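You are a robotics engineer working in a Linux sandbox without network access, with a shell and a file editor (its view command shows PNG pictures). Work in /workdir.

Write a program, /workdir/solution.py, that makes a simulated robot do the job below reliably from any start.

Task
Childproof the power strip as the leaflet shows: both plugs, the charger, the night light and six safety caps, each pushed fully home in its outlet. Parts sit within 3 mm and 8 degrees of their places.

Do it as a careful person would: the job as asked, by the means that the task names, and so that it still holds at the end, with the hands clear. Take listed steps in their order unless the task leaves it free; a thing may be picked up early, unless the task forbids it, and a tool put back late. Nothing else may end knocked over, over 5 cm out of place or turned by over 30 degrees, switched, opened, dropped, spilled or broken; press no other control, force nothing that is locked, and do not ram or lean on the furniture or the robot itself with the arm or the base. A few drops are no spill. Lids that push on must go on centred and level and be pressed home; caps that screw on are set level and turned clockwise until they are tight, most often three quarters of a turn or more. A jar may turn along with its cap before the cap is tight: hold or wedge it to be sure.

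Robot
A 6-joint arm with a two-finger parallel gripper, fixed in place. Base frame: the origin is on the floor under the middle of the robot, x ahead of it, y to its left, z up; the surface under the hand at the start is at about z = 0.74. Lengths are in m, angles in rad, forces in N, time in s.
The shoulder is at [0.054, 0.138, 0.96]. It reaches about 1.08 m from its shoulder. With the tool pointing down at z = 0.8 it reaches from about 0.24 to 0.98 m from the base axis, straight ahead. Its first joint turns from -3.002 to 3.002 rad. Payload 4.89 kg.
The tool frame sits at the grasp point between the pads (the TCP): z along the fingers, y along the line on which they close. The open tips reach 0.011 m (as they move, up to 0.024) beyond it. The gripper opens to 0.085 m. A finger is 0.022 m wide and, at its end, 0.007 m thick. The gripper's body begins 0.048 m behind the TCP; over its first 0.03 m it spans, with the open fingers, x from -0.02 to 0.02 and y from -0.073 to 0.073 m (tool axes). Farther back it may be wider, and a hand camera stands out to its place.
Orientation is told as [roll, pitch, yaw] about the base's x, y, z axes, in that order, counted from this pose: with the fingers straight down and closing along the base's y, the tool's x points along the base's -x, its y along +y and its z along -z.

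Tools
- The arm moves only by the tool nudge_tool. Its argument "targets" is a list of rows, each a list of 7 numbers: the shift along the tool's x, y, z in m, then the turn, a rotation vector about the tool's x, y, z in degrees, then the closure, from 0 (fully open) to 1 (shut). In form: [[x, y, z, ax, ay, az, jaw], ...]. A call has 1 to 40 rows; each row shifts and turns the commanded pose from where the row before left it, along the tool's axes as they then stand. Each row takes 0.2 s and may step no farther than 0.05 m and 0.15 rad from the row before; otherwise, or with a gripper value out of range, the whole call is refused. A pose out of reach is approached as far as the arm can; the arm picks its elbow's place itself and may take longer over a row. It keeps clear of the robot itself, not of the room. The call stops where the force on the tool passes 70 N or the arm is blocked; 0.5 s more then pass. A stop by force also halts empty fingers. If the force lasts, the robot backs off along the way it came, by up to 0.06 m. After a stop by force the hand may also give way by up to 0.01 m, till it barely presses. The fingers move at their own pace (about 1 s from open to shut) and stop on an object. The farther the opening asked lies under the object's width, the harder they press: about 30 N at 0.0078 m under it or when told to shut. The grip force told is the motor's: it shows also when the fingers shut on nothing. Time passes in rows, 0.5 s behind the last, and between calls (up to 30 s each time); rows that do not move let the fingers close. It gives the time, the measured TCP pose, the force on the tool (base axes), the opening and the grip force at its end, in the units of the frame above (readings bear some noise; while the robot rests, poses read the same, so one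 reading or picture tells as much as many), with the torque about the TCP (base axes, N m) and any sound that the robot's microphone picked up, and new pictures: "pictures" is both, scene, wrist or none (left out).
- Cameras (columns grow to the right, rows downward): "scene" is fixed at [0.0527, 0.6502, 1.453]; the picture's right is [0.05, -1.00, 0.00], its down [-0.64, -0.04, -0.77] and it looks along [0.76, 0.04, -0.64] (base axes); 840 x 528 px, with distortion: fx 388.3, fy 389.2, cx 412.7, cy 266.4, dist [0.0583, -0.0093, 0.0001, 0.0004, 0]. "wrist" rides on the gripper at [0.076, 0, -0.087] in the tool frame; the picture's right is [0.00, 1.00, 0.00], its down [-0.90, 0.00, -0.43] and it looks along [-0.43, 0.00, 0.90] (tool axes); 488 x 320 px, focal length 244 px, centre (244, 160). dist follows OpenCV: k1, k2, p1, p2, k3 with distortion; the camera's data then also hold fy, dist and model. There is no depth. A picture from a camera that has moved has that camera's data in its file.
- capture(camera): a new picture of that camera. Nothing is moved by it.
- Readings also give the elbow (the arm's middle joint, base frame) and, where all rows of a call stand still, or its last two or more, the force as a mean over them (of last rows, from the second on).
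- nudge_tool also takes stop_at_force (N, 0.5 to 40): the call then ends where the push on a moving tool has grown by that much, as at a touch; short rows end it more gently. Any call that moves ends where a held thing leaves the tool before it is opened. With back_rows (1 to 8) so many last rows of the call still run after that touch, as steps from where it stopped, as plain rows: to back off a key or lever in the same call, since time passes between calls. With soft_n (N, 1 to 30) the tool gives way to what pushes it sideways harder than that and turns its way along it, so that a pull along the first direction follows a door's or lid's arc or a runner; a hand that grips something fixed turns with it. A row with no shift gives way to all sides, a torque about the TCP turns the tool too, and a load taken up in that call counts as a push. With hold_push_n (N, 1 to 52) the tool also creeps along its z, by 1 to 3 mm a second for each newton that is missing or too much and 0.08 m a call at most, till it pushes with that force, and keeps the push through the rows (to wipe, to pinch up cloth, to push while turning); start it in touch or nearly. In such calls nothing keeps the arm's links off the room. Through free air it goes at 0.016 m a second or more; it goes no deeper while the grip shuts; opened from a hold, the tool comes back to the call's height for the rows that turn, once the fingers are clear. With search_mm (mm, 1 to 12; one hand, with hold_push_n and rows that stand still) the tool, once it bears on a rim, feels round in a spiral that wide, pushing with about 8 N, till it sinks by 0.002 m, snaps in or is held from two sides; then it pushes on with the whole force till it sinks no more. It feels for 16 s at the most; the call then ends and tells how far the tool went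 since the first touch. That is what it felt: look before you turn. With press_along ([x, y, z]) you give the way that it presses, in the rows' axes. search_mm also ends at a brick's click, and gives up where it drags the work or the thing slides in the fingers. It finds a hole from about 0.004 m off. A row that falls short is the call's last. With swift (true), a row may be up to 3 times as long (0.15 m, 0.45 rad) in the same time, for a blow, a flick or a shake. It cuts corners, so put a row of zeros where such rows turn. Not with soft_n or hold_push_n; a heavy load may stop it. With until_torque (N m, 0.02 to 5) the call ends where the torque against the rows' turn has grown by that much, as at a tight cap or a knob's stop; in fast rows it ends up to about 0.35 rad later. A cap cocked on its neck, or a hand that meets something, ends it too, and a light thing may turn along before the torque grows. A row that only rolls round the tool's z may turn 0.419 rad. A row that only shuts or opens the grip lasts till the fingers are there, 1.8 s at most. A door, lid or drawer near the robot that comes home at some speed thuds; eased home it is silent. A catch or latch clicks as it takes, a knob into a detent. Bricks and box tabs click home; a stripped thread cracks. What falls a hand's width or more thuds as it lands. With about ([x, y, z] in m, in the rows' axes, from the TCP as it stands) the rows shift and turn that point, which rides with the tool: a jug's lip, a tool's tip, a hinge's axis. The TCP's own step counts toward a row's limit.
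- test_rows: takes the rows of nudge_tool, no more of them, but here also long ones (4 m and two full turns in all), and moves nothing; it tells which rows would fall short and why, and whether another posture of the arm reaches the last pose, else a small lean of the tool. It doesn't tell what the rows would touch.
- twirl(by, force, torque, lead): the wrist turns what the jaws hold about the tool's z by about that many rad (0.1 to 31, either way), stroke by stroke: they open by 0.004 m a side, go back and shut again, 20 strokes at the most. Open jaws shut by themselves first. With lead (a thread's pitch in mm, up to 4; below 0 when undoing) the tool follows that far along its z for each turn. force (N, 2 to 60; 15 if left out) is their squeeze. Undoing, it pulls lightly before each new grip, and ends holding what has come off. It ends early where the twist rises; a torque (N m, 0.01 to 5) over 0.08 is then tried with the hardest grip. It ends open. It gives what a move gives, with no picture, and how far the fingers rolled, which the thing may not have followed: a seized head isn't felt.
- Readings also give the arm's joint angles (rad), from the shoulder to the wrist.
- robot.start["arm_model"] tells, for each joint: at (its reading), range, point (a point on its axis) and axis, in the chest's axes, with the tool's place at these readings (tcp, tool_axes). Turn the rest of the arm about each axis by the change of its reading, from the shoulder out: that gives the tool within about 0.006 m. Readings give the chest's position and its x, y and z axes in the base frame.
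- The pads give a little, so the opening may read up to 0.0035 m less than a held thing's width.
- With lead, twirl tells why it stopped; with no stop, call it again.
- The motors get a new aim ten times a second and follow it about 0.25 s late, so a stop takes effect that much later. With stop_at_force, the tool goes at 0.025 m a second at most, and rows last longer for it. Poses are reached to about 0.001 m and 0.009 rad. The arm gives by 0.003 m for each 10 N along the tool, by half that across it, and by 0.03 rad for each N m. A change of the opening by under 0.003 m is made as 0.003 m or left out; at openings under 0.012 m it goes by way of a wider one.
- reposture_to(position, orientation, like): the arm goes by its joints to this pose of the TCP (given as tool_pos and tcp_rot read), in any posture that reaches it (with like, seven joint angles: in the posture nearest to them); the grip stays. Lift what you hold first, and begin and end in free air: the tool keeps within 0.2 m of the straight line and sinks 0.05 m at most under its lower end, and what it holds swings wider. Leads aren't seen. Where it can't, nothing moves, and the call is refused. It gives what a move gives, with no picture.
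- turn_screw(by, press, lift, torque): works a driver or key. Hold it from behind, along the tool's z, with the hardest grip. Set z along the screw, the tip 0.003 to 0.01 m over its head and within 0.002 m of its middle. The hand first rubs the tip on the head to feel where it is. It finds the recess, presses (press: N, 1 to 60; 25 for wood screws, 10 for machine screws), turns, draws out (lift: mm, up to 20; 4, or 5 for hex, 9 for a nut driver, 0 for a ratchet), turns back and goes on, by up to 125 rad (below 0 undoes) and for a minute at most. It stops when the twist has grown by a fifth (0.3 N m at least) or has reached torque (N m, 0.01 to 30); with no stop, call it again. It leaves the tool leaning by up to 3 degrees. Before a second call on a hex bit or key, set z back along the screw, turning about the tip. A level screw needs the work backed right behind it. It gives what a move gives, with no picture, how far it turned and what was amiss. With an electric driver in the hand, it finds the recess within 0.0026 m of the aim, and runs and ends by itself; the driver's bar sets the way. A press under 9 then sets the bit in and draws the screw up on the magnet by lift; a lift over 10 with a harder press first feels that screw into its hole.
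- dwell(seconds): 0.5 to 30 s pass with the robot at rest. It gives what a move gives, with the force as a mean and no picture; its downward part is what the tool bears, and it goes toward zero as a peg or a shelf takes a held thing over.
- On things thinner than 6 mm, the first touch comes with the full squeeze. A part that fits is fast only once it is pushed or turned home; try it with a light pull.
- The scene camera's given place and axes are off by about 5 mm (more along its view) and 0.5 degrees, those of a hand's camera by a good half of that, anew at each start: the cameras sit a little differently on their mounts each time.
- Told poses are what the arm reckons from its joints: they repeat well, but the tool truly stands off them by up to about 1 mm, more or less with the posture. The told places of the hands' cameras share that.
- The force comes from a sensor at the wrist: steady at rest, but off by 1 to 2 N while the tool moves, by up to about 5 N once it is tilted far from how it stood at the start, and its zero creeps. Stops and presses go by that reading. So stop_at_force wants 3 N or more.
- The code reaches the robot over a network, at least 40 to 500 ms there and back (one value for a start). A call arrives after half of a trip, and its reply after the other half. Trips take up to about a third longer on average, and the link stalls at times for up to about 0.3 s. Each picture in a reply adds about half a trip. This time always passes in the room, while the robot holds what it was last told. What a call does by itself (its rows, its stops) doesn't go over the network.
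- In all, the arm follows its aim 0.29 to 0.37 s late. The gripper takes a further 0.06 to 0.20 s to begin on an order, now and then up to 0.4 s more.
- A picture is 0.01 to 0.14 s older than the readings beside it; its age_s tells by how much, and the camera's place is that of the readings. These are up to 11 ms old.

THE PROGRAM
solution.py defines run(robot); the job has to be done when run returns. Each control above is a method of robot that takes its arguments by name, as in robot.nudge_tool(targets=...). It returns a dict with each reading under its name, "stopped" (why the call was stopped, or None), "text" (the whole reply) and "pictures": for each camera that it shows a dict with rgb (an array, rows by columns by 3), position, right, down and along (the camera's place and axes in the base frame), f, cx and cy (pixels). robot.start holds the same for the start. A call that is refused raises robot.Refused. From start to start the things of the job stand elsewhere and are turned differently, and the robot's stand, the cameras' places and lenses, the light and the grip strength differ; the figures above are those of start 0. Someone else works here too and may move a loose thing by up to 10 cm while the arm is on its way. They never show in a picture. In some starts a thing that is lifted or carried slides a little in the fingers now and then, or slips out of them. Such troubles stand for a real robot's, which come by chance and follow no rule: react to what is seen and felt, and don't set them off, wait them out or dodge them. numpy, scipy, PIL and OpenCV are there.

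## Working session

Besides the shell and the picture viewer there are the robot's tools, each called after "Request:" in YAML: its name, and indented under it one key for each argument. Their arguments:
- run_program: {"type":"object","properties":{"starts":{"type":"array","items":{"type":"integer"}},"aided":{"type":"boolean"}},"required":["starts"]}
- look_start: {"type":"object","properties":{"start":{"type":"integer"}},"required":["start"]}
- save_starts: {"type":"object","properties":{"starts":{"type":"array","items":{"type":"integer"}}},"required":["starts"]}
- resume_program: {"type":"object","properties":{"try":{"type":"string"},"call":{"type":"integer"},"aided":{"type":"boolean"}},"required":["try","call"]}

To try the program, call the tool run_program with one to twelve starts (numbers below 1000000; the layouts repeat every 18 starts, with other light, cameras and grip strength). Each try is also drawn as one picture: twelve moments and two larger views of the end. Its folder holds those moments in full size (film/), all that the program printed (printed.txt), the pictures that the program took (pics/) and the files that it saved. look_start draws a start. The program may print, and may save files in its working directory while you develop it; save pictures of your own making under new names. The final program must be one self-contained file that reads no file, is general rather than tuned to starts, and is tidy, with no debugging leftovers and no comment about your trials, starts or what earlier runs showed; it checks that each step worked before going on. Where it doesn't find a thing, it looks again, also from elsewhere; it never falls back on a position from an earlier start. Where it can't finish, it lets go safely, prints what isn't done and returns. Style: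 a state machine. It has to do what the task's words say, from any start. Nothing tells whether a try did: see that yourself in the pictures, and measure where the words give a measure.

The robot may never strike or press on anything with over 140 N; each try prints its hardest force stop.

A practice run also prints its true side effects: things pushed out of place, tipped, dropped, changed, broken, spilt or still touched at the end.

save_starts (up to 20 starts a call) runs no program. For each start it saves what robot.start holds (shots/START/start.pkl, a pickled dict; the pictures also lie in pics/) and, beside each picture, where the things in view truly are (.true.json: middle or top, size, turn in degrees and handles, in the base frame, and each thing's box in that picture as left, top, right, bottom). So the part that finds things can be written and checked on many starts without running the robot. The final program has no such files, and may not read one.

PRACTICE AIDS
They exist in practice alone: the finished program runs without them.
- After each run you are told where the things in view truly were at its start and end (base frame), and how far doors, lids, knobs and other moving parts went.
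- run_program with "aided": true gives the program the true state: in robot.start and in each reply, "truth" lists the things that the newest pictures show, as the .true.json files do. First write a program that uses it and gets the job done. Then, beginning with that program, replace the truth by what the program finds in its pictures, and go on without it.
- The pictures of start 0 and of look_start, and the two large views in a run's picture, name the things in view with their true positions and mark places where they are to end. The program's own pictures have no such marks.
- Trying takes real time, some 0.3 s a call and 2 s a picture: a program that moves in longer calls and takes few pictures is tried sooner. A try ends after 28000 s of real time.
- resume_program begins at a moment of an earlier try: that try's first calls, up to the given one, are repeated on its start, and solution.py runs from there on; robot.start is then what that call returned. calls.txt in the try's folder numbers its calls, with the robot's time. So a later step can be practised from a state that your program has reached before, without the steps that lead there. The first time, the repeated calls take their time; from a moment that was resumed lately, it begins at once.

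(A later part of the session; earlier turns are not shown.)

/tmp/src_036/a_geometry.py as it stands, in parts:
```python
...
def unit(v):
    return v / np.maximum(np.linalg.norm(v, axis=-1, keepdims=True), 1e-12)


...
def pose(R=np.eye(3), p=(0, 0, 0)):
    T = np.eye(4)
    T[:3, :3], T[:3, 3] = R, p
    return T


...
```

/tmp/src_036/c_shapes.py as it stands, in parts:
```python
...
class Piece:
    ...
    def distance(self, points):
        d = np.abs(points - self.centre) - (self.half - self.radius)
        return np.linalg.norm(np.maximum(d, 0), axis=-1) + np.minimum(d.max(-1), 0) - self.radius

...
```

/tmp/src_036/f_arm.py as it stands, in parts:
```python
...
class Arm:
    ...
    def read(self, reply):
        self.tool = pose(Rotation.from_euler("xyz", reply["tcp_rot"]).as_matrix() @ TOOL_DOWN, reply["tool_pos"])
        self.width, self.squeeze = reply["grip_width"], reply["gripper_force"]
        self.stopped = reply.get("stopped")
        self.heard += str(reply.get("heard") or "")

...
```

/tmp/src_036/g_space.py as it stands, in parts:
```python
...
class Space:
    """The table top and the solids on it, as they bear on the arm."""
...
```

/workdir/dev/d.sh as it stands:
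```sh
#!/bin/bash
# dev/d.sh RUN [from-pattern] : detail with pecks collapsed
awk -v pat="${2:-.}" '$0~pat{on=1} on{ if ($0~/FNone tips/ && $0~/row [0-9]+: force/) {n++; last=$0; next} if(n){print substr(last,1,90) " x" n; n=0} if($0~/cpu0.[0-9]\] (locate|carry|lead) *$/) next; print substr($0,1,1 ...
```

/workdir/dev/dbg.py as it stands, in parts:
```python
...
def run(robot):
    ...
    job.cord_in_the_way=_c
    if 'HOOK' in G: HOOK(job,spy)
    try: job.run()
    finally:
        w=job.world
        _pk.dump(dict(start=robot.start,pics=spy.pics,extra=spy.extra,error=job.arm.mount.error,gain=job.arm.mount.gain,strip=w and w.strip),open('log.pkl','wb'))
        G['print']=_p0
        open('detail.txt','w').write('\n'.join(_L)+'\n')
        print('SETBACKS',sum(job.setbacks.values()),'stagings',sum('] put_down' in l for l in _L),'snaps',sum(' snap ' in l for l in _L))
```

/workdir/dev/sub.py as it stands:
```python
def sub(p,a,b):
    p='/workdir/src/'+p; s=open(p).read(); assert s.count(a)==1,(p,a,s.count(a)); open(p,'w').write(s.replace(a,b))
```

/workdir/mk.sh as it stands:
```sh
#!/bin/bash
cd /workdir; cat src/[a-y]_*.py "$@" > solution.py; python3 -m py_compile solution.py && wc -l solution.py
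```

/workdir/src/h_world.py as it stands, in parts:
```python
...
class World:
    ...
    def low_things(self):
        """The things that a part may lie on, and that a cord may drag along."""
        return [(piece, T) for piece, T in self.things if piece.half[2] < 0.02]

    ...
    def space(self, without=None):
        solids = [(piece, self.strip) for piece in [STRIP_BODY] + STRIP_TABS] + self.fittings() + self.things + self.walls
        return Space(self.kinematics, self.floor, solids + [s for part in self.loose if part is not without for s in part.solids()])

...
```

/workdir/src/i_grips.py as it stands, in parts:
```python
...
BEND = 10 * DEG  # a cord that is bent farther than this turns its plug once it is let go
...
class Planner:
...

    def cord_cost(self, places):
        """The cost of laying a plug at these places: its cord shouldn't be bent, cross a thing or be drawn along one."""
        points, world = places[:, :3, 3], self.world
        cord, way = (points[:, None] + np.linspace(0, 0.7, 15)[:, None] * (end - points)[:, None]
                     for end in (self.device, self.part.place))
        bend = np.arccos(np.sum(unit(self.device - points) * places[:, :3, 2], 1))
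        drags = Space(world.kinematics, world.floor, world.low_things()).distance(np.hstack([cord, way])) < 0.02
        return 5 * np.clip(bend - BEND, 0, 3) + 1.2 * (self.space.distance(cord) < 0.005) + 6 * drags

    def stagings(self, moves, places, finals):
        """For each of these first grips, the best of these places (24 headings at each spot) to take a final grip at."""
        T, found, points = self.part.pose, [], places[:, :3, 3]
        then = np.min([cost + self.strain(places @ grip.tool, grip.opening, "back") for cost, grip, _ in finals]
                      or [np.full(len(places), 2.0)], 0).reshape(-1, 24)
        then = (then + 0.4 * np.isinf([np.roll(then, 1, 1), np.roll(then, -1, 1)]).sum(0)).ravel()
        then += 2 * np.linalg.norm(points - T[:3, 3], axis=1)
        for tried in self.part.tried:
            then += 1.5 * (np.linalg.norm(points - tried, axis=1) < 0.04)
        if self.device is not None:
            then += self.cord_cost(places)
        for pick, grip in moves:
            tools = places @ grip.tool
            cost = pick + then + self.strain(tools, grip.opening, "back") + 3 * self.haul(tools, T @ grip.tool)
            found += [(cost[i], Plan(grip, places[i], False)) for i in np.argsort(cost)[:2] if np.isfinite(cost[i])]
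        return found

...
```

View /tmp/a.png

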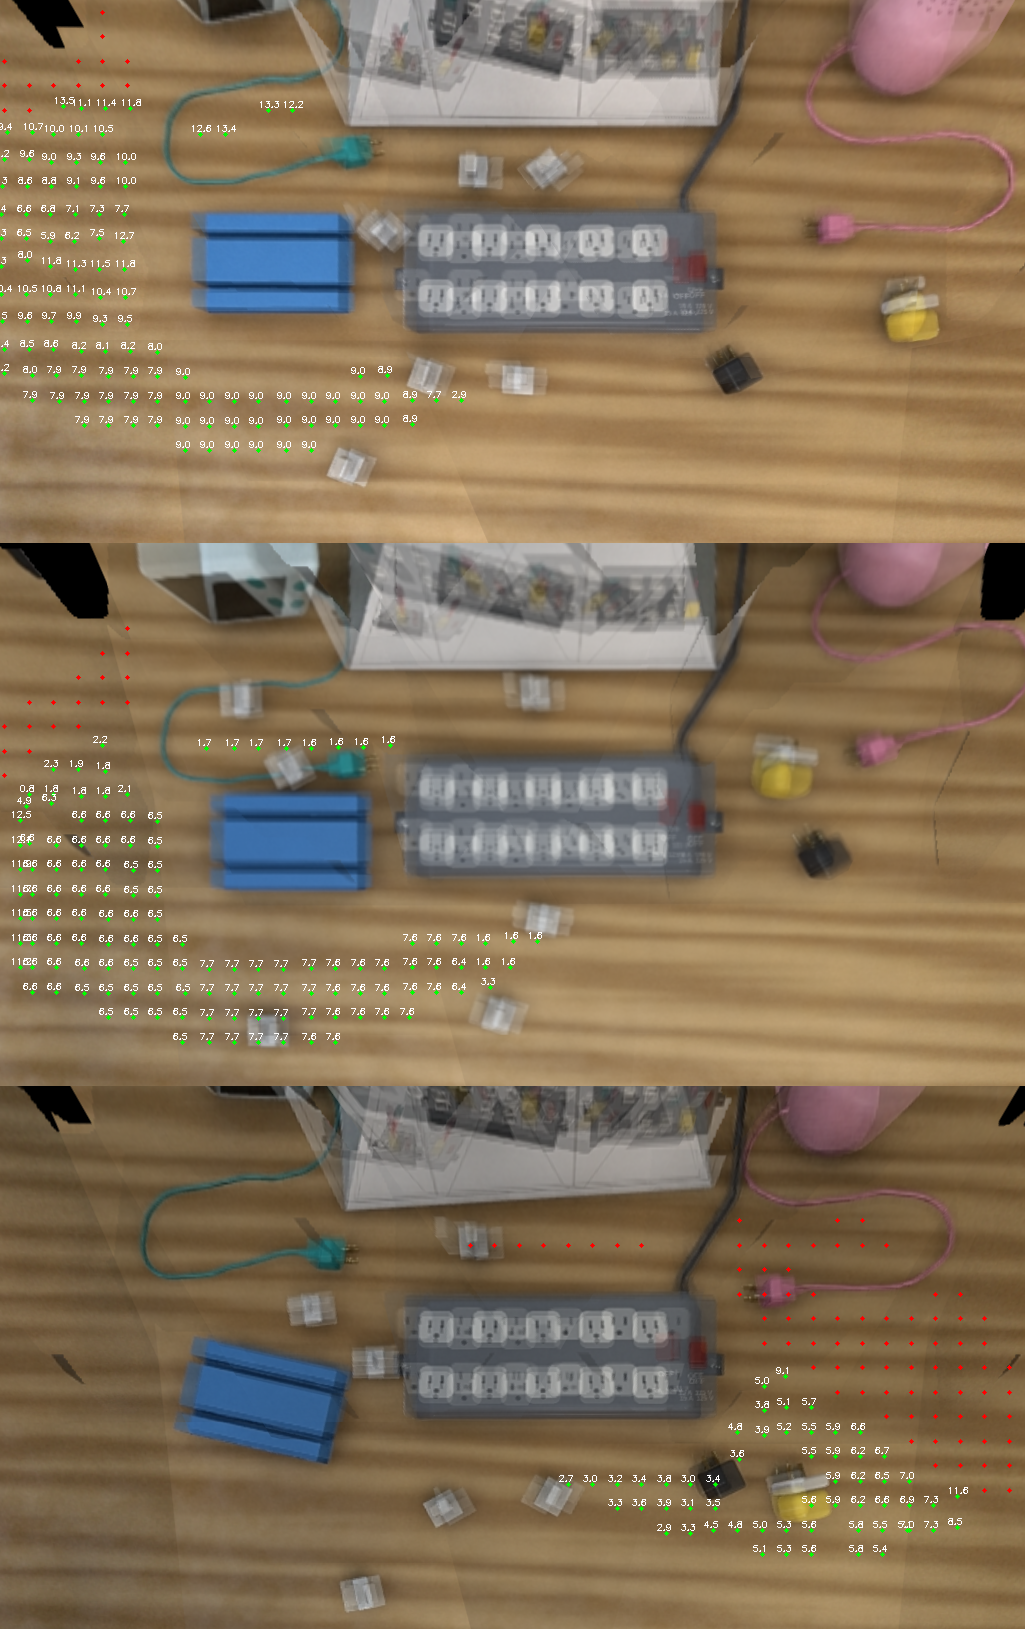

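```bash
cd /workdir; python3 - <<'E'
exec(open('/workdir/dev/sub.py').read())
s=open('/workdir/src/i_grips.py').read()
a=s.index('    def cord_cost('); b=s.index('    def stagings(')
s=s[:a]+'''    def cord_cost(self, places):
        """The cost of laying a plug at these places: its cord shouldn't be bent, lie across a thing or be drawn against one."""
        points, world = places[:, :3, 3], self.world
        slack = self.part.place + 0.2 * self.part.pose[:3, 2] * [1, 1, 0]
        cord, trail = (points[:, None] + np.linspace(0, 0.7, 15)[:, None] * (end - points)[:, None] for end in (self.device, slack))
        bend = np.arccos(np.sum(unit(self.device - points) * places[:, :3, 2], 1))
        across = (self.space.distance(cord.reshape(-1, 1, 3)) < 0.005).reshape(len(points), -1).mean(1)
        drags = Space(world.kinematics, world.floor, world.low_things()).distance(np.hstack([cord, trail])) < 0.012
        return 5 * np.clip(bend - BEND, 0, 3) + 0.5 * (across > 0) + 3 * across + 6 * drags

'''+s[b:]
open('/workdir/src/i_grips.py','w').write(s)
E
(python3 dev/hold.py 0 1 2 3 4 7 > /tmp/h1.txt; cp /tmp/a.png /tmp/a1.png) & python3 /tmp/hold2.py 8 9 10 13 14 16 > /tmp/h2.txt; wait; cat /tmp/h1.txt /tmp/h2.txt | grep "plug False"; python3 -c "
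import cv2,numpy as np; cv2.imwrite('/tmp/a.png',np.vstack([cv2.imread('/tmp/a1.png'),cv2.imread('/tmp/a2.png')]))"
```

```text
0 pink plug False True True 0.69 [ 0.17  -0.134]
0 teal plug False True False -0.02 [-0.205  0.059]
1 pink plug False True True 0.99 [ 0.344 -0.026]
1 teal plug False True True 0.99 [-0.44   0.002]
2 pink plug False True False -0.23 [ 0.257 -0.053]
3 pink plug False True False -1.06 [ 0.081 -0.124]
4 pink plug False True False -0.66 [ 0.229 -0.081]
4 teal plug False True False -0.16 [-0.44 -0.11]
7 pink plug False True True 0.88 [ 0.257 -0.025]
8 pink plug False True True 0.76 [ 0.232 -0.082]
9 pink plug False True True 0.74 [ 0.26  -0.054]
9 teal plug False True True 0.81 [-0.264  0.03 ]
10 pink plug False True True 0.95 [0.288 0.002]
13 pink plug False True False -0.22 [ 0.232 -0.082]
14 pink plug False True False -1.34 [0.257 0.003]
16 pink plug False True True 0.81 [ 0.26  -0.026]
```

View /tmp/a.png

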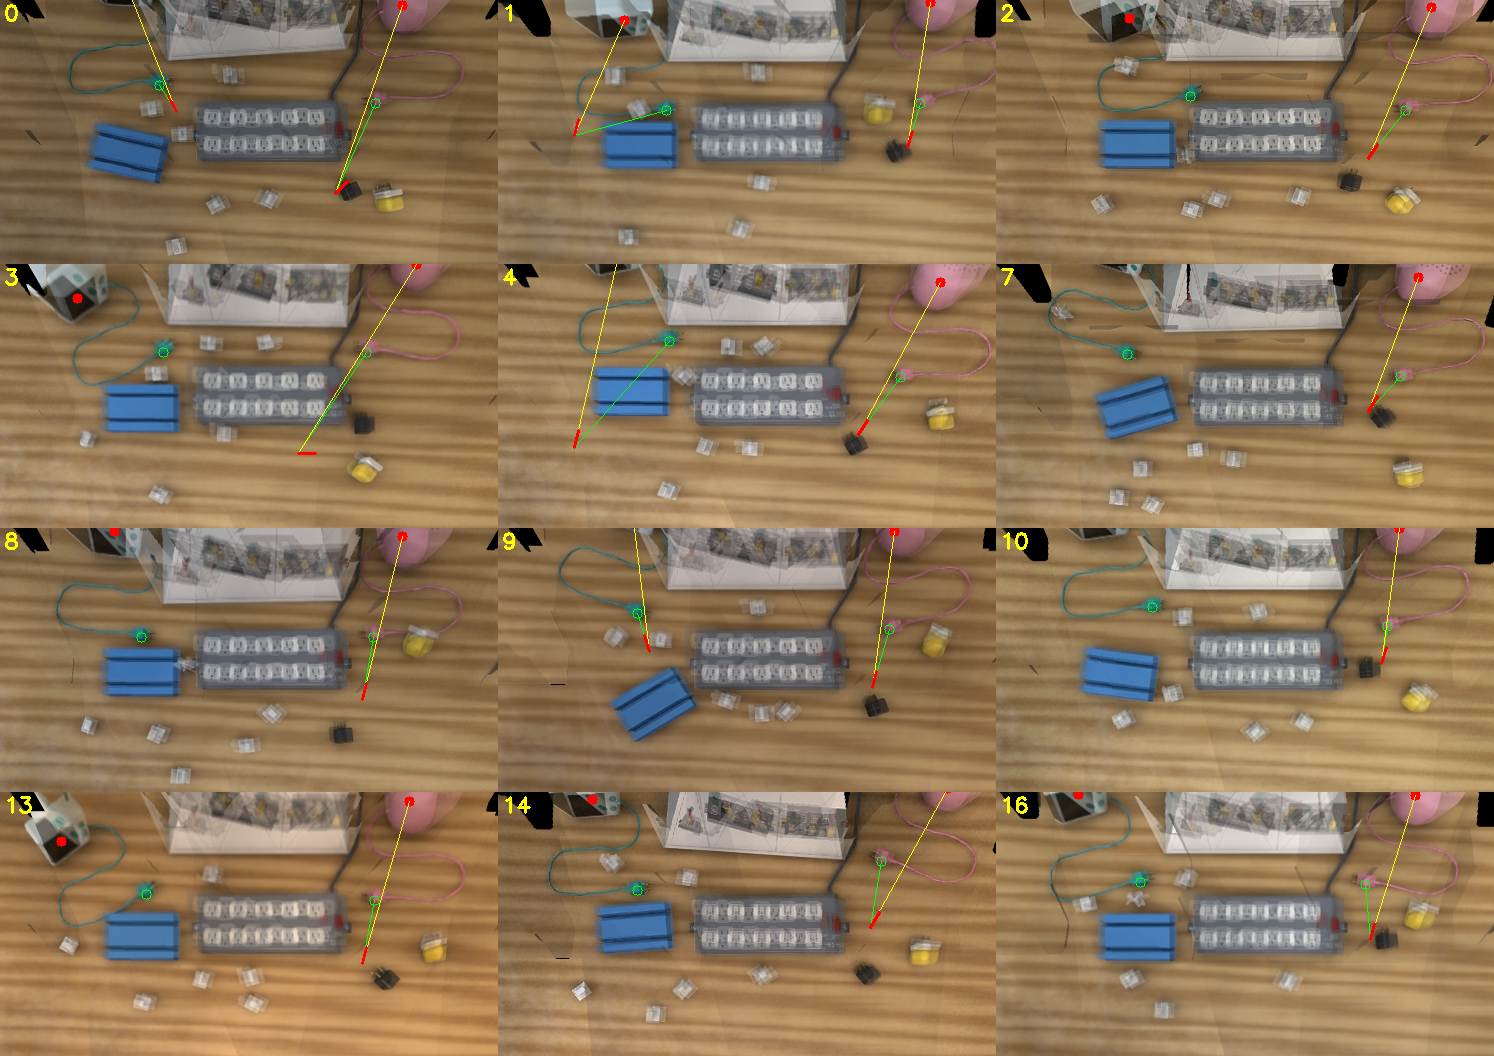

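```bash
cd /workdir; python3 - <<'E'
s=open('dev/dbg.py').read()
s=s.replace("""        print('SETBACKS',""","""        hs=[t for n,x in sorted(spy.extra.items()) for t in x['truth'] or [] if 'holder' in t['name']]
        if hs: print('holder moved mm',round(1000*float(np.linalg.norm(np.subtract(hs[0]['centre'],hs[-1]['centre'])))),'deg',hs[-1]['yaw']-hs[0]['yaw'])
        print('SETBACKS',""")
open('dev/dbg.py','w').write(s)
E
./mk.sh dev/dbg.py
```

```text
2044 solution.py
```

Request:
run_program:
  starts: [217,220,216,219,226,233,218,229,235,230,225,228]
  aided: true

```text
start 217: the program ran to its end; ended at 736 s after 350 calls; force stops 0; side effects: none; picture: runs/037_start217/film.png
truly, at the start (base frame, m): safety cap middle [0.47, 0.684, 0.755], turned -107.0 degrees; safety cap middle [0.248, 0.495, 0.755], turned -134.0 degrees; safety cap middle [0.551, 0.364, 0.755], turned 124.0 degrees; safety cap middle [0.485, 0.774, 0.755], turned 47.0 degrees; safety cap middle [0.443, 0.325, 0.755], turned 27.0 degrees; safety cap middle [0.722, 0.548, 0.755], turned 49.0 degrees; phone charger middle [0.822, 0.202, 0.754], turned -14.0 degrees; night light middle [0.859, 0.296, 0.758], turned -52.0 degrees; baby monitor plug middle [0.519, 0.644, 0.749], turned -129.0 degrees; sound machine plug middle [0.947, 0.236, 0.749], turned 63.0 degrees; cap holder middle [0.414, 0.626, 0.75], turned -45.0 degrees
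truly, at the end (base frame, m): safety cap middle [0.531, 0.503, 0.771], turned -45.0 degrees; safety cap middle [0.61, 0.424, 0.771], turned 135.0 degrees; safety cap middle [0.651, 0.465, 0.771], turned 135.0 degrees; safety cap middle [0.65, 0.384, 0.771], turned -45.0 degrees; safety cap middle [0.691, 0.425, 0.771], turned -45.0 degrees; safety cap middle [0.612, 0.504, 0.771], turned 135.0 degrees; phone charger middle [0.571, 0.463, 0.781], turned 135.0 degrees; night light middle [0.69, 0.344, 0.787], turned 135.0 degrees; baby monitor plug middle [0.572, 0.544, 0.784], turned 135.0 degrees; sound machine plug middle [0.731, 0.385, 0.784], turned 135.0 degrees; cap holder middle [0.414, 0.626, 0.75], turned -45.0 degrees
#350 All ten outlets are filled as the leaflet shows.
holder moved mm 0 deg 0.0
SETBACKS 0 stagings 2 snaps 10

start 220: the program ran to its end; ended at 807 s after 353 calls; force stops 0; side effects: none; picture: runs/037_start220/film.png
truly, at the start (base frame, m): safety cap middle [0.713, 0.569, 0.755], turned 91.0 degrees; safety cap middle [0.705, 0.345, 0.755], turned -48.0 degrees; safety cap middle [0.891, 0.486, 0.755], turned 174.0 degrees; safety cap middle [0.833, 0.541, 0.755], turned 43.0 degrees; safety cap middle [0.506, 0.411, 0.755], turned 22.0 degrees; safety cap middle [0.637, 0.419, 0.755], turned -155.0 degrees; phone charger middle [0.883, 0.187, 0.754], turned -16.0 degrees; night light middle [1.066, 0.094, 0.758], turned -37.0 degrees; baby monitor plug middle [0.755, 0.658, 0.749], turned -124.0 degrees; sound machine plug middle [1.074, 0.218, 0.749], turned 48.0 degrees
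truly, at the end (base frame, m): safety cap middle [0.787, 0.388, 0.771], turned 135.0 degrees; safety cap middle [0.868, 0.39, 0.771], turned -45.0 degrees; safety cap middle [0.828, 0.429, 0.771], turned 134.0 degrees; safety cap middle [0.788, 0.469, 0.771], turned -45.0 degrees; safety cap middle [0.827, 0.349, 0.771], turned -45.0 degrees; safety cap middle [0.708, 0.467, 0.771], turned 135.0 degrees; phone charger middle [0.748, 0.428, 0.781], turned 135.0 degrees; night light middle [0.866, 0.309, 0.787], turned 135.0 degrees; baby monitor plug middle [0.749, 0.509, 0.784], turned 135.0 degrees; sound machine plug middle [0.908, 0.35, 0.784], turned 135.0 degrees
#353 All ten outlets are filled as the leaflet shows.
holder moved mm 0 deg 0.0
SETBACKS 0 stagings 2 snaps 10

start 216: the program ran to its end; ended at 803 s after 407 calls; force stops 0; side effects: none; picture: runs/037_start216/film.png
truly, at the start (base frame, m): safety cap middle [0.411, 0.441, 0.755], turned -123.0 degrees; safety cap middle [0.638, 0.365, 0.755], turned -164.0 degrees; safety cap middle [0.6, 0.611, 0.755], turned 137.0 degrees; safety cap middle [0.593, 0.701, 0.755], turned -38.0 degrees; safety cap middle [0.774, 0.624, 0.755], turned -131.0 degrees; safety cap middle [0.544, 0.441, 0.755], turned 164.0 degrees; phone charger middle [0.784, 0.255, 0.754], turned -19.0 degrees; night light middle [0.832, 0.178, 0.758], turned -33.0 degrees; baby monitor plug middle [0.651, 0.736, 0.749], turned -138.0 degrees; sound machine plug middle [0.976, 0.351, 0.749], turned 51.0 degrees
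truly, at the end (base frame, m): safety cap middle [0.756, 0.419, 0.771], turned 135.0 degrees; safety cap middle [0.757, 0.5, 0.771], turned 136.0 degrees; safety cap middle [0.797, 0.46, 0.771], turned 136.0 degrees; safety cap middle [0.716, 0.459, 0.771], turned -45.0 degrees; safety cap middle [0.718, 0.54, 0.771], turned -45.0 degrees; safety cap middle [0.637, 0.538, 0.771], turned 135.0 degrees; phone charger middle [0.677, 0.499, 0.781], turned 135.0 degrees; night light middle [0.795, 0.38, 0.787], turned 135.0 degrees; baby monitor plug middle [0.678, 0.579, 0.784], turned 135.0 degrees; sound machine plug middle [0.837, 0.421, 0.784], turned 135.0 degrees; cap holder middle [0.484, 0.668, 0.75], turned -58.0 degrees
#155 carry: a move fell short: stopped in row 9: the held thing left the tool; the commanded pose is now the measured one
#407 All ten outlets are filled as the leaflet shows.
holder moved mm 0 deg 0.0
SETBACKS 1 stagings 2 snaps 10

start 219: the program ran to its end; ended at 809 s after 335 calls; force stops 0; side effects: none; picture: runs/037_start219/film.png
truly, at the start (base frame, m): safety cap middle [0.483, 0.42, 0.755], turned 107.0 degrees; safety cap middle [0.895, 0.493, 0.755], turned 149.0 degrees; safety cap middle [0.804, 0.582, 0.755], turned -49.0 degrees; safety cap middle [0.451, 0.63, 0.755], turned 29.0 degrees; safety cap middle [0.684, 0.413, 0.755], turned -138.0 degrees; safety cap middle [0.669, 0.621, 0.755], turned 138.0 degrees; phone charger middle [0.928, 0.207, 0.754], turned -45.0 degrees; night light middle [0.858, 0.129, 0.758], turned -82.0 degrees; baby monitor plug middle [0.726, 0.655, 0.749], turned -98.0 degrees; sound machine plug middle [1.058, 0.32, 0.749], turned 39.0 degrees
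truly, at the end (base frame, m): safety cap middle [0.787, 0.388, 0.771], turned 135.0 degrees; safety cap middle [0.788, 0.469, 0.771], turned 135.0 degrees; safety cap middle [0.868, 0.39, 0.771], turned -45.0 degrees; safety cap middle [0.827, 0.349, 0.771], turned -45.0 degrees; safety cap middle [0.828, 0.429, 0.771], turned -45.0 degrees; safety cap middle [0.708, 0.467, 0.771], turned 135.0 degrees; phone charger middle [0.747, 0.428, 0.781], turned 136.0 degrees; night light middle [0.866, 0.309, 0.787], turned 135.0 degrees; baby monitor plug middle [0.749, 0.508, 0.784], turned 135.0 degrees; sound machine plug middle [0.907, 0.35, 0.784], turned 135.0 degrees; cap holder middle [0.59, 0.59, 0.75], turned -45.0 degrees
#335 All ten outlets are filled as the leaflet shows.
holder moved mm 0 deg 0.0
SETBACKS 0 stagings 1 snaps 10

start 226: the program ran to its end; ended at 774 s after 369 calls; force stops 0; side effects: none; picture: runs/037_start226/film.png
truly, at the start (base frame, m): safety cap middle [0.675, 0.206, 0.755], turned 105.0 degrees; safety cap middle [0.508, 0.466, 0.755], turned -118.0 degrees; safety cap middle [0.779, 0.456, 0.755], turned -29.0 degrees; safety cap middle [0.582, 0.268, 0.755], turned -5.0 degrees; safety cap middle [0.646, 0.573, 0.755], turned 47.0 degrees; safety cap middle [0.388, 0.501, 0.755], turned 162.0 degrees; phone charger middle [0.871, 0.191, 0.754], turned -41.0 degrees; night light middle [0.9, 0.061, 0.758], turned -87.0 degrees; baby monitor plug middle [0.621, 0.644, 0.749], turned -126.0 degrees; sound machine plug middle [0.974, 0.226, 0.749], turned 60.0 degrees
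truly, at the end (base frame, m): safety cap middle [0.761, 0.355, 0.771], turned 136.0 degrees; safety cap middle [0.602, 0.432, 0.771], turned -45.0 degrees; safety cap middle [0.682, 0.434, 0.771], turned -45.0 degrees; safety cap middle [0.722, 0.394, 0.771], turned -45.0 degrees; safety cap middle [0.681, 0.353, 0.771], turned -45.0 degrees; safety cap middle [0.72, 0.314, 0.771], turned 135.0 degrees; phone charger middle [0.641, 0.393, 0.781], turned -45.0 degrees; night light middle [0.76, 0.274, 0.787], turned 135.0 degrees; baby monitor plug middle [0.643, 0.474, 0.784], turned 135.0 degrees; sound machine plug middle [0.801, 0.315, 0.784], turned 135.0 degrees
#36 pick: the cap isn't where it was
#369 All ten outlets are filled as the leaflet shows.
holder moved mm 0 deg 0.0
SETBACKS 1 stagings 1 snaps 10

start 233: the program ran to its end; ended at 755 s after 373 calls; force stops 0; side effects: none; picture: runs/037_start233/film.png
truly, at the start (base frame, m): safety cap middle [0.383, 0.296, 0.755], turned -166.0 degrees; safety cap middle [0.62, 0.144, 0.755], turned -72.0 degrees; safety cap middle [0.547, 0.269, 0.755], turned -175.0 degrees; safety cap middle [0.59, 0.575, 0.755], turned -56.0 degrees; safety cap middle [0.758, 0.391, 0.755], turned 50.0 degrees; safety cap middle [0.357, 0.504, 0.755], turned 20.0 degrees; phone charger middle [0.824, 0.088, 0.754], turned -19.0 degrees; night light middle [0.978, 0.03, 0.758], turned -62.0 degrees; baby monitor plug middle [0.634, 0.518, 0.749], turned -123.0 degrees; sound machine plug middle [0.924, 0.127, 0.749], turned 52.0 degrees; cap holder middle [0.485, 0.466, 0.75], turned -45.0 degrees
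truly, at the end (base frame, m): safety cap middle [0.681, 0.282, 0.771], turned 135.0 degrees; safety cap middle [0.762, 0.284, 0.771], turned -45.0 degrees; safety cap middle [0.722, 0.323, 0.771], turned 135.0 degrees; safety cap middle [0.602, 0.361, 0.771], turned -46.0 degrees; safety cap middle [0.682, 0.363, 0.771], turned 135.0 degrees; safety cap middle [0.721, 0.243, 0.771], turned -45.0 degrees; phone charger middle [0.642, 0.322, 0.781], turned -45.0 degrees; night light middle [0.76, 0.203, 0.787], turned -45.0 degrees; baby monitor plug middle [0.643, 0.403, 0.784], turned 135.0 degrees; sound machine plug middle [0.801, 0.244, 0.784], turned 135.0 degrees; cap holder middle [0.485, 0.466, 0.75], turned -45.0 degrees; sound machine cord middle [0.907, 0.185, 0.761]
#216 insert: the night light's blades don't find the slots
#373 All ten outlets are filled as the leaflet shows.
holder moved mm 0 deg 0.0
SETBACKS 1 stagings 0 snaps 10

start 218: the program ran to its end; ended at 743 s after 357 calls; force stops 0; side effects: none; picture: runs/037_start218/film.png
truly, at the start (base frame, m): safety cap middle [0.367, 0.619, 0.755], turned -104.0 degrees; safety cap middle [0.578, 0.569, 0.751], turned 50.0 degrees; safety cap middle [0.562, 0.441, 0.755], turned -67.0 degrees; safety cap middle [0.626, 0.802, 0.755], turned 116.0 degrees; safety cap middle [0.502, 0.468, 0.755], turned 118.0 degrees; safety cap middle [0.697, 0.314, 0.755], turned 23.0 degrees; phone charger middle [0.809, 0.258, 0.754], turned -60.0 degrees; night light middle [0.859, 0.143, 0.758], turned -89.0 degrees; baby monitor plug middle [0.692, 0.659, 0.749], turned -114.0 degrees; sound machine plug middle [1.02, 0.283, 0.749], turned 54.0 degrees
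truly, at the end (base frame, m): safety cap middle [0.756, 0.42, 0.771], turned -45.0 degrees; safety cap middle [0.717, 0.54, 0.771], turned 135.0 degrees; safety cap middle [0.797, 0.461, 0.771], turned -45.0 degrees; safety cap middle [0.716, 0.459, 0.771], turned 135.0 degrees; safety cap middle [0.637, 0.538, 0.771], turned 135.0 degrees; safety cap middle [0.757, 0.5, 0.771], turned -45.0 degrees; phone charger middle [0.677, 0.499, 0.781], turned 135.0 degrees; night light middle [0.795, 0.38, 0.787], turned 135.0 degrees; baby monitor plug middle [0.678, 0.58, 0.784], turned 135.0 degrees; sound machine plug middle [0.836, 0.421, 0.784], turned 135.0 degrees; cap holder middle [0.519, 0.661, 0.75], turned -45.0 degrees
#95 carry: a move fell short: stopped in row 7: the held thing left the tool; the commanded pose is now the measured one
#357 All ten outlets are filled as the leaflet shows.
holder moved mm 0 deg 0.0
SETBACKS 1 stagings 1 snaps 10

start 229: the program ran to its end; ended at 675 s after 341 calls; force stops 0; side effects: none; picture: runs/037_start229/film.png
truly, at the start (base frame, m): safety cap middle [0.767, 0.611, 0.755], turned -142.0 degrees; safety cap middle [0.63, 0.334, 0.755], turned 108.0 degrees; safety cap middle [0.584, 0.456, 0.755], turned -150.0 degrees; safety cap middle [0.667, 0.38, 0.755], turned 59.0 degrees; safety cap middle [0.455, 0.513, 0.755], turned 121.0 degrees; safety cap middle [0.422, 0.733, 0.755], turned 105.0 degrees; phone charger middle [0.881, 0.167, 0.754], turned 2.0 degrees; night light middle [1.012, 0.132, 0.758], turned -33.0 degrees; baby monitor plug middle [0.638, 0.696, 0.749], turned -99.0 degrees; sound machine plug middle [1.001, 0.308, 0.749], turned 46.0 degrees
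truly, at the end (base frame, m): safety cap middle [0.753, 0.504, 0.771], turned 135.0 degrees; safety cap middle [0.832, 0.425, 0.771], turned 135.0 degrees; safety cap middle [0.672, 0.503, 0.771], turned 135.0 degrees; safety cap middle [0.793, 0.465, 0.771], turned 135.0 degrees; safety cap middle [0.752, 0.424, 0.771], turned 135.0 degrees; safety cap middle [0.791, 0.384, 0.771], turned 135.0 degrees; phone charger middle [0.712, 0.463, 0.781], turned 135.0 degrees; night light middle [0.831, 0.344, 0.787], turned 135.0 degrees; baby monitor plug middle [0.714, 0.544, 0.784], turned 134.0 degrees; sound machine plug middle [0.872, 0.386, 0.784], turned 135.0 degrees; cap holder middle [0.555, 0.626, 0.75], turned -45.0 degrees
#341 All ten outlets are filled as the leaflet shows.
holder moved mm 0 deg 0.0
SETBACKS 0 stagings 1 snaps 10

start 235: the program ran to its end; ended at 832 s after 412 calls; force stops 0; side effects: none; picture: runs/037_start235/film.png
truly, at the start (base frame, m): safety cap middle [0.47, 0.685, 0.755], turned -107.0 degrees; safety cap middle [0.248, 0.495, 0.755], turned -134.0 degrees; safety cap middle [0.551, 0.364, 0.755], turned 124.0 degrees; safety cap middle [0.485, 0.774, 0.755], turned 47.0 degrees; safety cap middle [0.443, 0.325, 0.755], turned 27.0 degrees; safety cap middle [0.722, 0.548, 0.755], turned 49.0 degrees; phone charger middle [0.822, 0.203, 0.754], turned -14.0 degrees; night light middle [0.859, 0.296, 0.758], turned -52.0 degrees; baby monitor plug middle [0.519, 0.644, 0.749], turned -129.0 degrees; sound machine plug middle [0.947, 0.237, 0.749], turned 63.0 degrees
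truly, at the end (base frame, m): safety cap middle [0.531, 0.503, 0.771], turned -45.0 degrees; safety cap middle [0.61, 0.424, 0.771], turned 135.0 degrees; safety cap middle [0.651, 0.465, 0.771], turned 135.0 degrees; safety cap middle [0.65, 0.384, 0.771], turned -45.0 degrees; safety cap middle [0.691, 0.425, 0.771], turned -44.0 degrees; safety cap middle [0.611, 0.504, 0.771], turned 135.0 degrees; phone charger middle [0.578, 0.458, 0.789], turned 172.0 degrees; night light middle [0.689, 0.345, 0.787], turned 135.0 degrees; baby monitor plug middle [0.571, 0.544, 0.784], turned 135.0 degrees; sound machine plug middle [0.73, 0.386, 0.784], turned 135.0 degrees; cap holder middle [0.413, 0.626, 0.75], turned -45.0 degrees
#412 All ten outlets are filled as the leaflet shows.
holder moved mm 0 deg 0.0
SETBACKS 0 stagings 4 snaps 9

start 230: the program ran to its end; ended at 696 s after 344 calls; force stops 0; side effects: none; picture: runs/037_start230/film.png
truly, at the start (base frame, m): safety cap middle [0.422, 0.369, 0.755], turned 40.0 degrees; safety cap middle [0.508, 0.362, 0.755], turned 2.0 degrees; safety cap middle [0.658, 0.257, 0.755], turned 167.0 degrees; safety cap middle [0.69, 0.539, 0.755], turned 125.0 degrees; safety cap middle [0.596, 0.683, 0.755], turned 83.0 degrees; safety cap middle [0.335, 0.528, 0.755], turned 171.0 degrees; phone charger middle [0.829, 0.097, 0.754], turned -4.0 degrees; night light middle [0.956, 0.038, 0.758], turned -48.0 degrees; baby monitor plug middle [0.597, 0.604, 0.749], turned -131.0 degrees; sound machine plug middle [1.047, 0.253, 0.749], turned 27.0 degrees
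truly, at the end (base frame, m): safety cap middle [0.637, 0.397, 0.771], turned -45.0 degrees; safety cap middle [0.797, 0.319, 0.771], turned -45.0 degrees; safety cap middle [0.757, 0.359, 0.771], turned 135.0 degrees; safety cap middle [0.718, 0.398, 0.771], turned 135.0 degrees; safety cap middle [0.716, 0.318, 0.771], turned 135.0 degrees; safety cap middle [0.756, 0.278, 0.771], turned 135.0 degrees; phone charger middle [0.677, 0.357, 0.781], turned 135.0 degrees; night light middle [0.796, 0.239, 0.787], turned 135.0 degrees; baby monitor plug middle [0.678, 0.438, 0.784], turned 135.0 degrees; sound machine plug middle [0.837, 0.279, 0.784], turned 134.0 degrees
#344 All ten outlets are filled as the leaflet shows.
holder moved mm 0 deg 0.0
SETBACKS 0 stagings 1 snaps 10

start 225: the program ran to its end; ended at 706 s after 363 calls; force stops 0; side effects: none; picture: runs/037_start225/film.png
truly, at the start (base frame, m): safety cap middle [0.539, 0.754, 0.755], turned -170.0 degrees; safety cap middle [0.651, 0.395, 0.755], turned -131.0 degrees; safety cap middle [0.694, 0.36, 0.755], turned 2.0 degrees; safety cap middle [0.606, 0.68, 0.755], turned -53.0 degrees; safety cap middle [0.617, 0.471, 0.755], turned 118.0 degrees; safety cap middle [0.816, 0.572, 0.755], turned 143.0 degrees; phone charger middle [0.85, 0.229, 0.754], turned -24.0 degrees; night light middle [1.053, 0.226, 0.758], turned -75.0 degrees; baby monitor plug middle [0.617, 0.767, 0.749], turned -154.0 degrees; sound machine plug middle [1.005, 0.325, 0.749], turned 62.0 degrees; cap holder middle [0.493, 0.586, 0.75], turned -14.0 degrees
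truly, at the end (base frame, m): safety cap middle [0.756, 0.42, 0.771], turned 135.0 degrees; safety cap middle [0.637, 0.538, 0.771], turned -45.0 degrees; safety cap middle [0.797, 0.461, 0.771], turned -45.0 degrees; safety cap middle [0.716, 0.459, 0.771], turned -45.0 degrees; safety cap middle [0.757, 0.5, 0.771], turned 135.0 degrees; safety cap middle [0.717, 0.54, 0.771], turned 135.0 degrees; phone charger middle [0.677, 0.499, 0.781], turned 135.0 degrees; night light middle [0.795, 0.38, 0.787], turned 135.0 degrees; baby monitor plug middle [0.678, 0.58, 0.784], turned 135.0 degrees; sound machine plug middle [0.837, 0.421, 0.784], turned 135.0 degrees; cap holder middle [0.493, 0.586, 0.75], turned -14.0 degrees
#363 All ten outlets are filled as the leaflet shows.
holder moved mm 0 deg 0.0
SETBACKS 0 stagings 2 snaps 10

start 228: the program ran to its end; ended at 618 s after 332 calls; force stops 0; side effects: none; picture: runs/037_start228/film.png
truly, at the start (base frame, m): safety cap middle [0.347, 0.468, 0.755], turned -160.0 degrees; safety cap middle [0.614, 0.675, 0.755], turned 35.0 degrees; safety cap middle [0.77, 0.516, 0.755], turned 69.0 degrees; safety cap middle [0.445, 0.494, 0.755], turned -129.0 degrees; safety cap middle [0.292, 0.747, 0.755], turned -88.0 degrees; safety cap middle [0.608, 0.366, 0.755], turned -143.0 degrees; phone charger middle [0.85, 0.284, 0.754], turned -8.0 degrees; night light middle [0.748, 0.206, 0.758], turned -76.0 degrees; baby monitor plug middle [0.527, 0.727, 0.749], turned -115.0 degrees; sound machine plug middle [0.907, 0.339, 0.749], turned 25.0 degrees
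truly, at the end (base frame, m): safety cap middle [0.646, 0.459, 0.771], turned 135.0 degrees; safety cap middle [0.726, 0.46, 0.771], turned -45.0 degrees; safety cap middle [0.647, 0.54, 0.771], turned 134.0 degrees; safety cap middle [0.566, 0.538, 0.771], turned -45.0 degrees; safety cap middle [0.685, 0.419, 0.771], turned -45.0 degrees; safety cap middle [0.687, 0.5, 0.771], turned 135.0 degrees; phone charger middle [0.606, 0.499, 0.781], turned 135.0 degrees; night light middle [0.725, 0.38, 0.787], turned 135.0 degrees; baby monitor plug middle [0.608, 0.579, 0.784], turned 135.0 degrees; sound machine plug middle [0.766, 0.421, 0.784], turned 135.0 degrees; cap holder middle [0.442, 0.671, 0.75], turned -49.0 degrees
#332 All ten outlets are filled as the leaflet shows.
holder moved mm 0 deg 0.0
SETBACKS 0 stagings 0 snaps 10
```

```bash
cd /workdir; dev/d.sh 037_start235 "choose .'front', 1" | cut -c1-210 | grep -v "mean force" | head -130
```

```text
[529s #273-273 cpu0.0] choose ('front', 1) ('charger', array([0.82 , 0.195, 0.756]), 0.94) loose 3
   #278 recognise charger n2 share 0.75 at [0.837 0.192 0.753] tilt 90.0 err [ 6.2 -9.2 -0.5] yaw 89.4 truetilt 90
[537s #278-278 cpu0.4] plan final True rough False o48 sq True w34 m0.96 tilt 45>45 to [0.571 0.464 0.772]
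     #281 refine pick share 0.92 tips moved 2.4 turn 0.3
[549s #278-284 cpu0.1] pick w35.8 F45.0
     #288 F9 tips [ 0.9  1.1 -7.7] f[-1.7, 2.7, 7.8] w35.2  
     #289 F22 tips [ 1.7  1.2 -8.1] f[-2.7, 0.3, 20.3] w35.2  
     #290 F2 tips [ 1.5  0.1 -7.7] f[-0.1, 0.5, 3.0] w35.2  
[585s #285-292 cpu0.0] insert 
     #298 FNone fing [-0.9 -0.5 -0.1] f[0.5, 0.2, -0.5] w0.0  stopped in row 7: force; 
     #299 F15 fing [-0.9 -0.2 -0.2] f[-3.2, -1.6, 13.8] w0.0  
     #300 F24 fing [-0.9 -0.2 -0.2] f[-4.8, -2.9, 23.7] w0.0  
     #301 F33 fing [-0.9 -0.2 -0.2] f[-6.6, -3.8, 32.1] w0.0  
     #302 F5 fing [-0.9 -0.1 -0.1] f[-1.2, -0.9, 5.7] w0.0  
[603s #292-303 cpu0.2] press 
[603s #303-303 cpu0.0] choose ('back', 4) ('pink plug', array([0.952, 0.236, 0.751]), 0.89) loose 2
   #308 recognise pink plug n2 share 0.82 at [0.937 0.243 0.75 ] tilt 90.0 err [0.8 0.4 0.6] yaw -0.6 truetilt 90
[611s #308-308 cpu9.4] plan final False rough False o40 sq True w26 m0.98 tilt 10>10 to [0.856 0.182 0.749]
     #311 refine pick share 0.92 tips moved 0.7 turn 0.5
[632s #308-314 cpu0.1] pick w25.9 F43.3
     #316 FNone tips [228.7 -71.  -22.1] f[-0.2, 0.0, 0.1] w25.9  stopped in row 11: force x1
     #317 F1.5 tips [228.7 -70.9 -22.3] f[-0.1, 0.1, 2.1] w25.9  
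[643s #314-319 cpu0.0] put_down 
   #324 recognise pink plug n2 share 0.82 at [0.855 0.19  0.749] tilt 90.0 err [ 0.  -0.3 -0.2] yaw 0.4 truetilt 90
[651s #324-324 cpu2.4] plan final True rough False o40 sq True w26 m0.70 tilt 10>80 to [0.731 0.386 0.772]
     #327 refine pick share 0.89 tips moved 0.5 turn 0.3
[666s #324-331 cpu0.1] pick w25.9 F43.0
     #334 FNone tips [-0.9  4.4 14.6] f[8.3, 10.1, 0.1] w25.9  
     #338 righted share 0.81 lean 22.6 tip [-0.3  4.8 16.3] tilt pred 3.9 fit 4.6 (4.6) true 5 err [ 0.3  1.4 -0.7]
[680s #332-338 cpu0.3] right 
     #340 cord in the way False
     #343 F9 tips [ -0.3   0.1 -11.2] f[-0.8, 1.0, 0.0] w25.9  stopped in row 3: it sank and bears again, or is held from two sides; e i
     #344 F22 tips [ -0.1   0.3 -12.9] f[-4.7, -0.3, 22.6] w25.9  
     #345 F2 tips [ -0.1   0.4 -13. ] f[0.2, 0.8, 2.4] w25.9  
[701s #341-347 cpu0.0] insert 
     #350 FNone fing [ 0.2 -0.5  3.1] f[0.4, 0.0, -0.2] w12.8  stopped in row 5: force; 
     #351 F15 fing [0.3 1.1 0.2] f[-0.6, 0.8, 14.8] w12.8 snap 
     #352 F24 fing [0.4 1.  0. ] f[-2.7, 0.0, 23.9] w12.8  
     #353 F33 fing [ 0.4  0.9 -0. ] f[-5.1, -0.6, 33.2] w13.1  
     #354 F5 fing [0.3 0.5 0.2] f[-0.9, -0.4, 5.7] w12.8  
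[716s #347-357 cpu0.1] press 
[716s #357-357 cpu0.0] choose ('back', 0) ('teal plug', array([0.516, 0.647, 0.751]), 0.86) loose 1
   #362 recognise teal plug n2 share 0.82 at [0.529 0.636 0.749] tilt 90.0 err [ 0.5 -0.1  0.4] yaw -1.1 truetilt 90
[725s #357-362 cpu1.0] locate 
[725s #362-362 cpu10.4] plan final False rough False o41 sq False w26 m0.00 tilt 10>10 to [0.321 0.756 0.749]
     #365 refine pick share 0.78 tips moved 1.1 turn 1.6
[745s #362-368 cpu0.1] pick w25.9 F42.3
[758s #368-372 cpu0.0] put_down 
   #377 recognise teal plug n2 share 0.82 at [0.323 0.752 0.749] tilt 90.0 err [-0.4  0.1  0.5] yaw 0.0 truetilt 90
[765s #377-377 cpu2.3] plan final True rough False o40 sq True w26 m0.89 tilt 0>90 to [0.572 0.544 0.772]
     #380 refine pick share 0.86 tips moved 1.1 turn 0.4
[777s #377-382 cpu0.1] pick w25.9 F44.1
     #385 FNone tips [ 0.   4.5 20.6] f[10.9, 11.1, 3.1] w25.9  
     #389 righted share 0.87 lean 27.4 tip [-0.2  5.3 15.3] tilt pred 1.5 fit 9.6 (9.6) true 10 err [-0.1  2.2 -2. ]
     #391 FNone tips [-0.6 30.7 -9.9] f[8.9, 9.2, -3.6] w25.9  
     #395 righted share 0.81 lean 19.8 tip [-0.1  6.9 16.5] tilt pred 1.4 fit 1.7 (1.7) true 0 err [-0.4  3.5 -1.8]
[800s #383-395 cpu0.5] right 
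     #397 cord in the way False
     #402 F9 tips [ -0.3   0.9 -11.8] f[0.6, 0.6, 0.2] w25.9  stopped in row 3: it sank and bears again, or is held from two sides; e i
     #403 F22 tips [  0.    1.1 -16.6] f[-4.2, -2.9, 21.1] w25.9 snap 
     #404 F2 tips [  0.1   1.  -16.6] f[0.1, 0.8, 2.5] w25.9  
[822s #398-406 cpu0.0] insert 
[822s #406-406 cpu0.0] choose None None loose 0
[829s #406-411 cpu0.5] inspect 
[832s #411-412 cpu0.0] park 
All ten outlets are filled as the leaflet shows.
```

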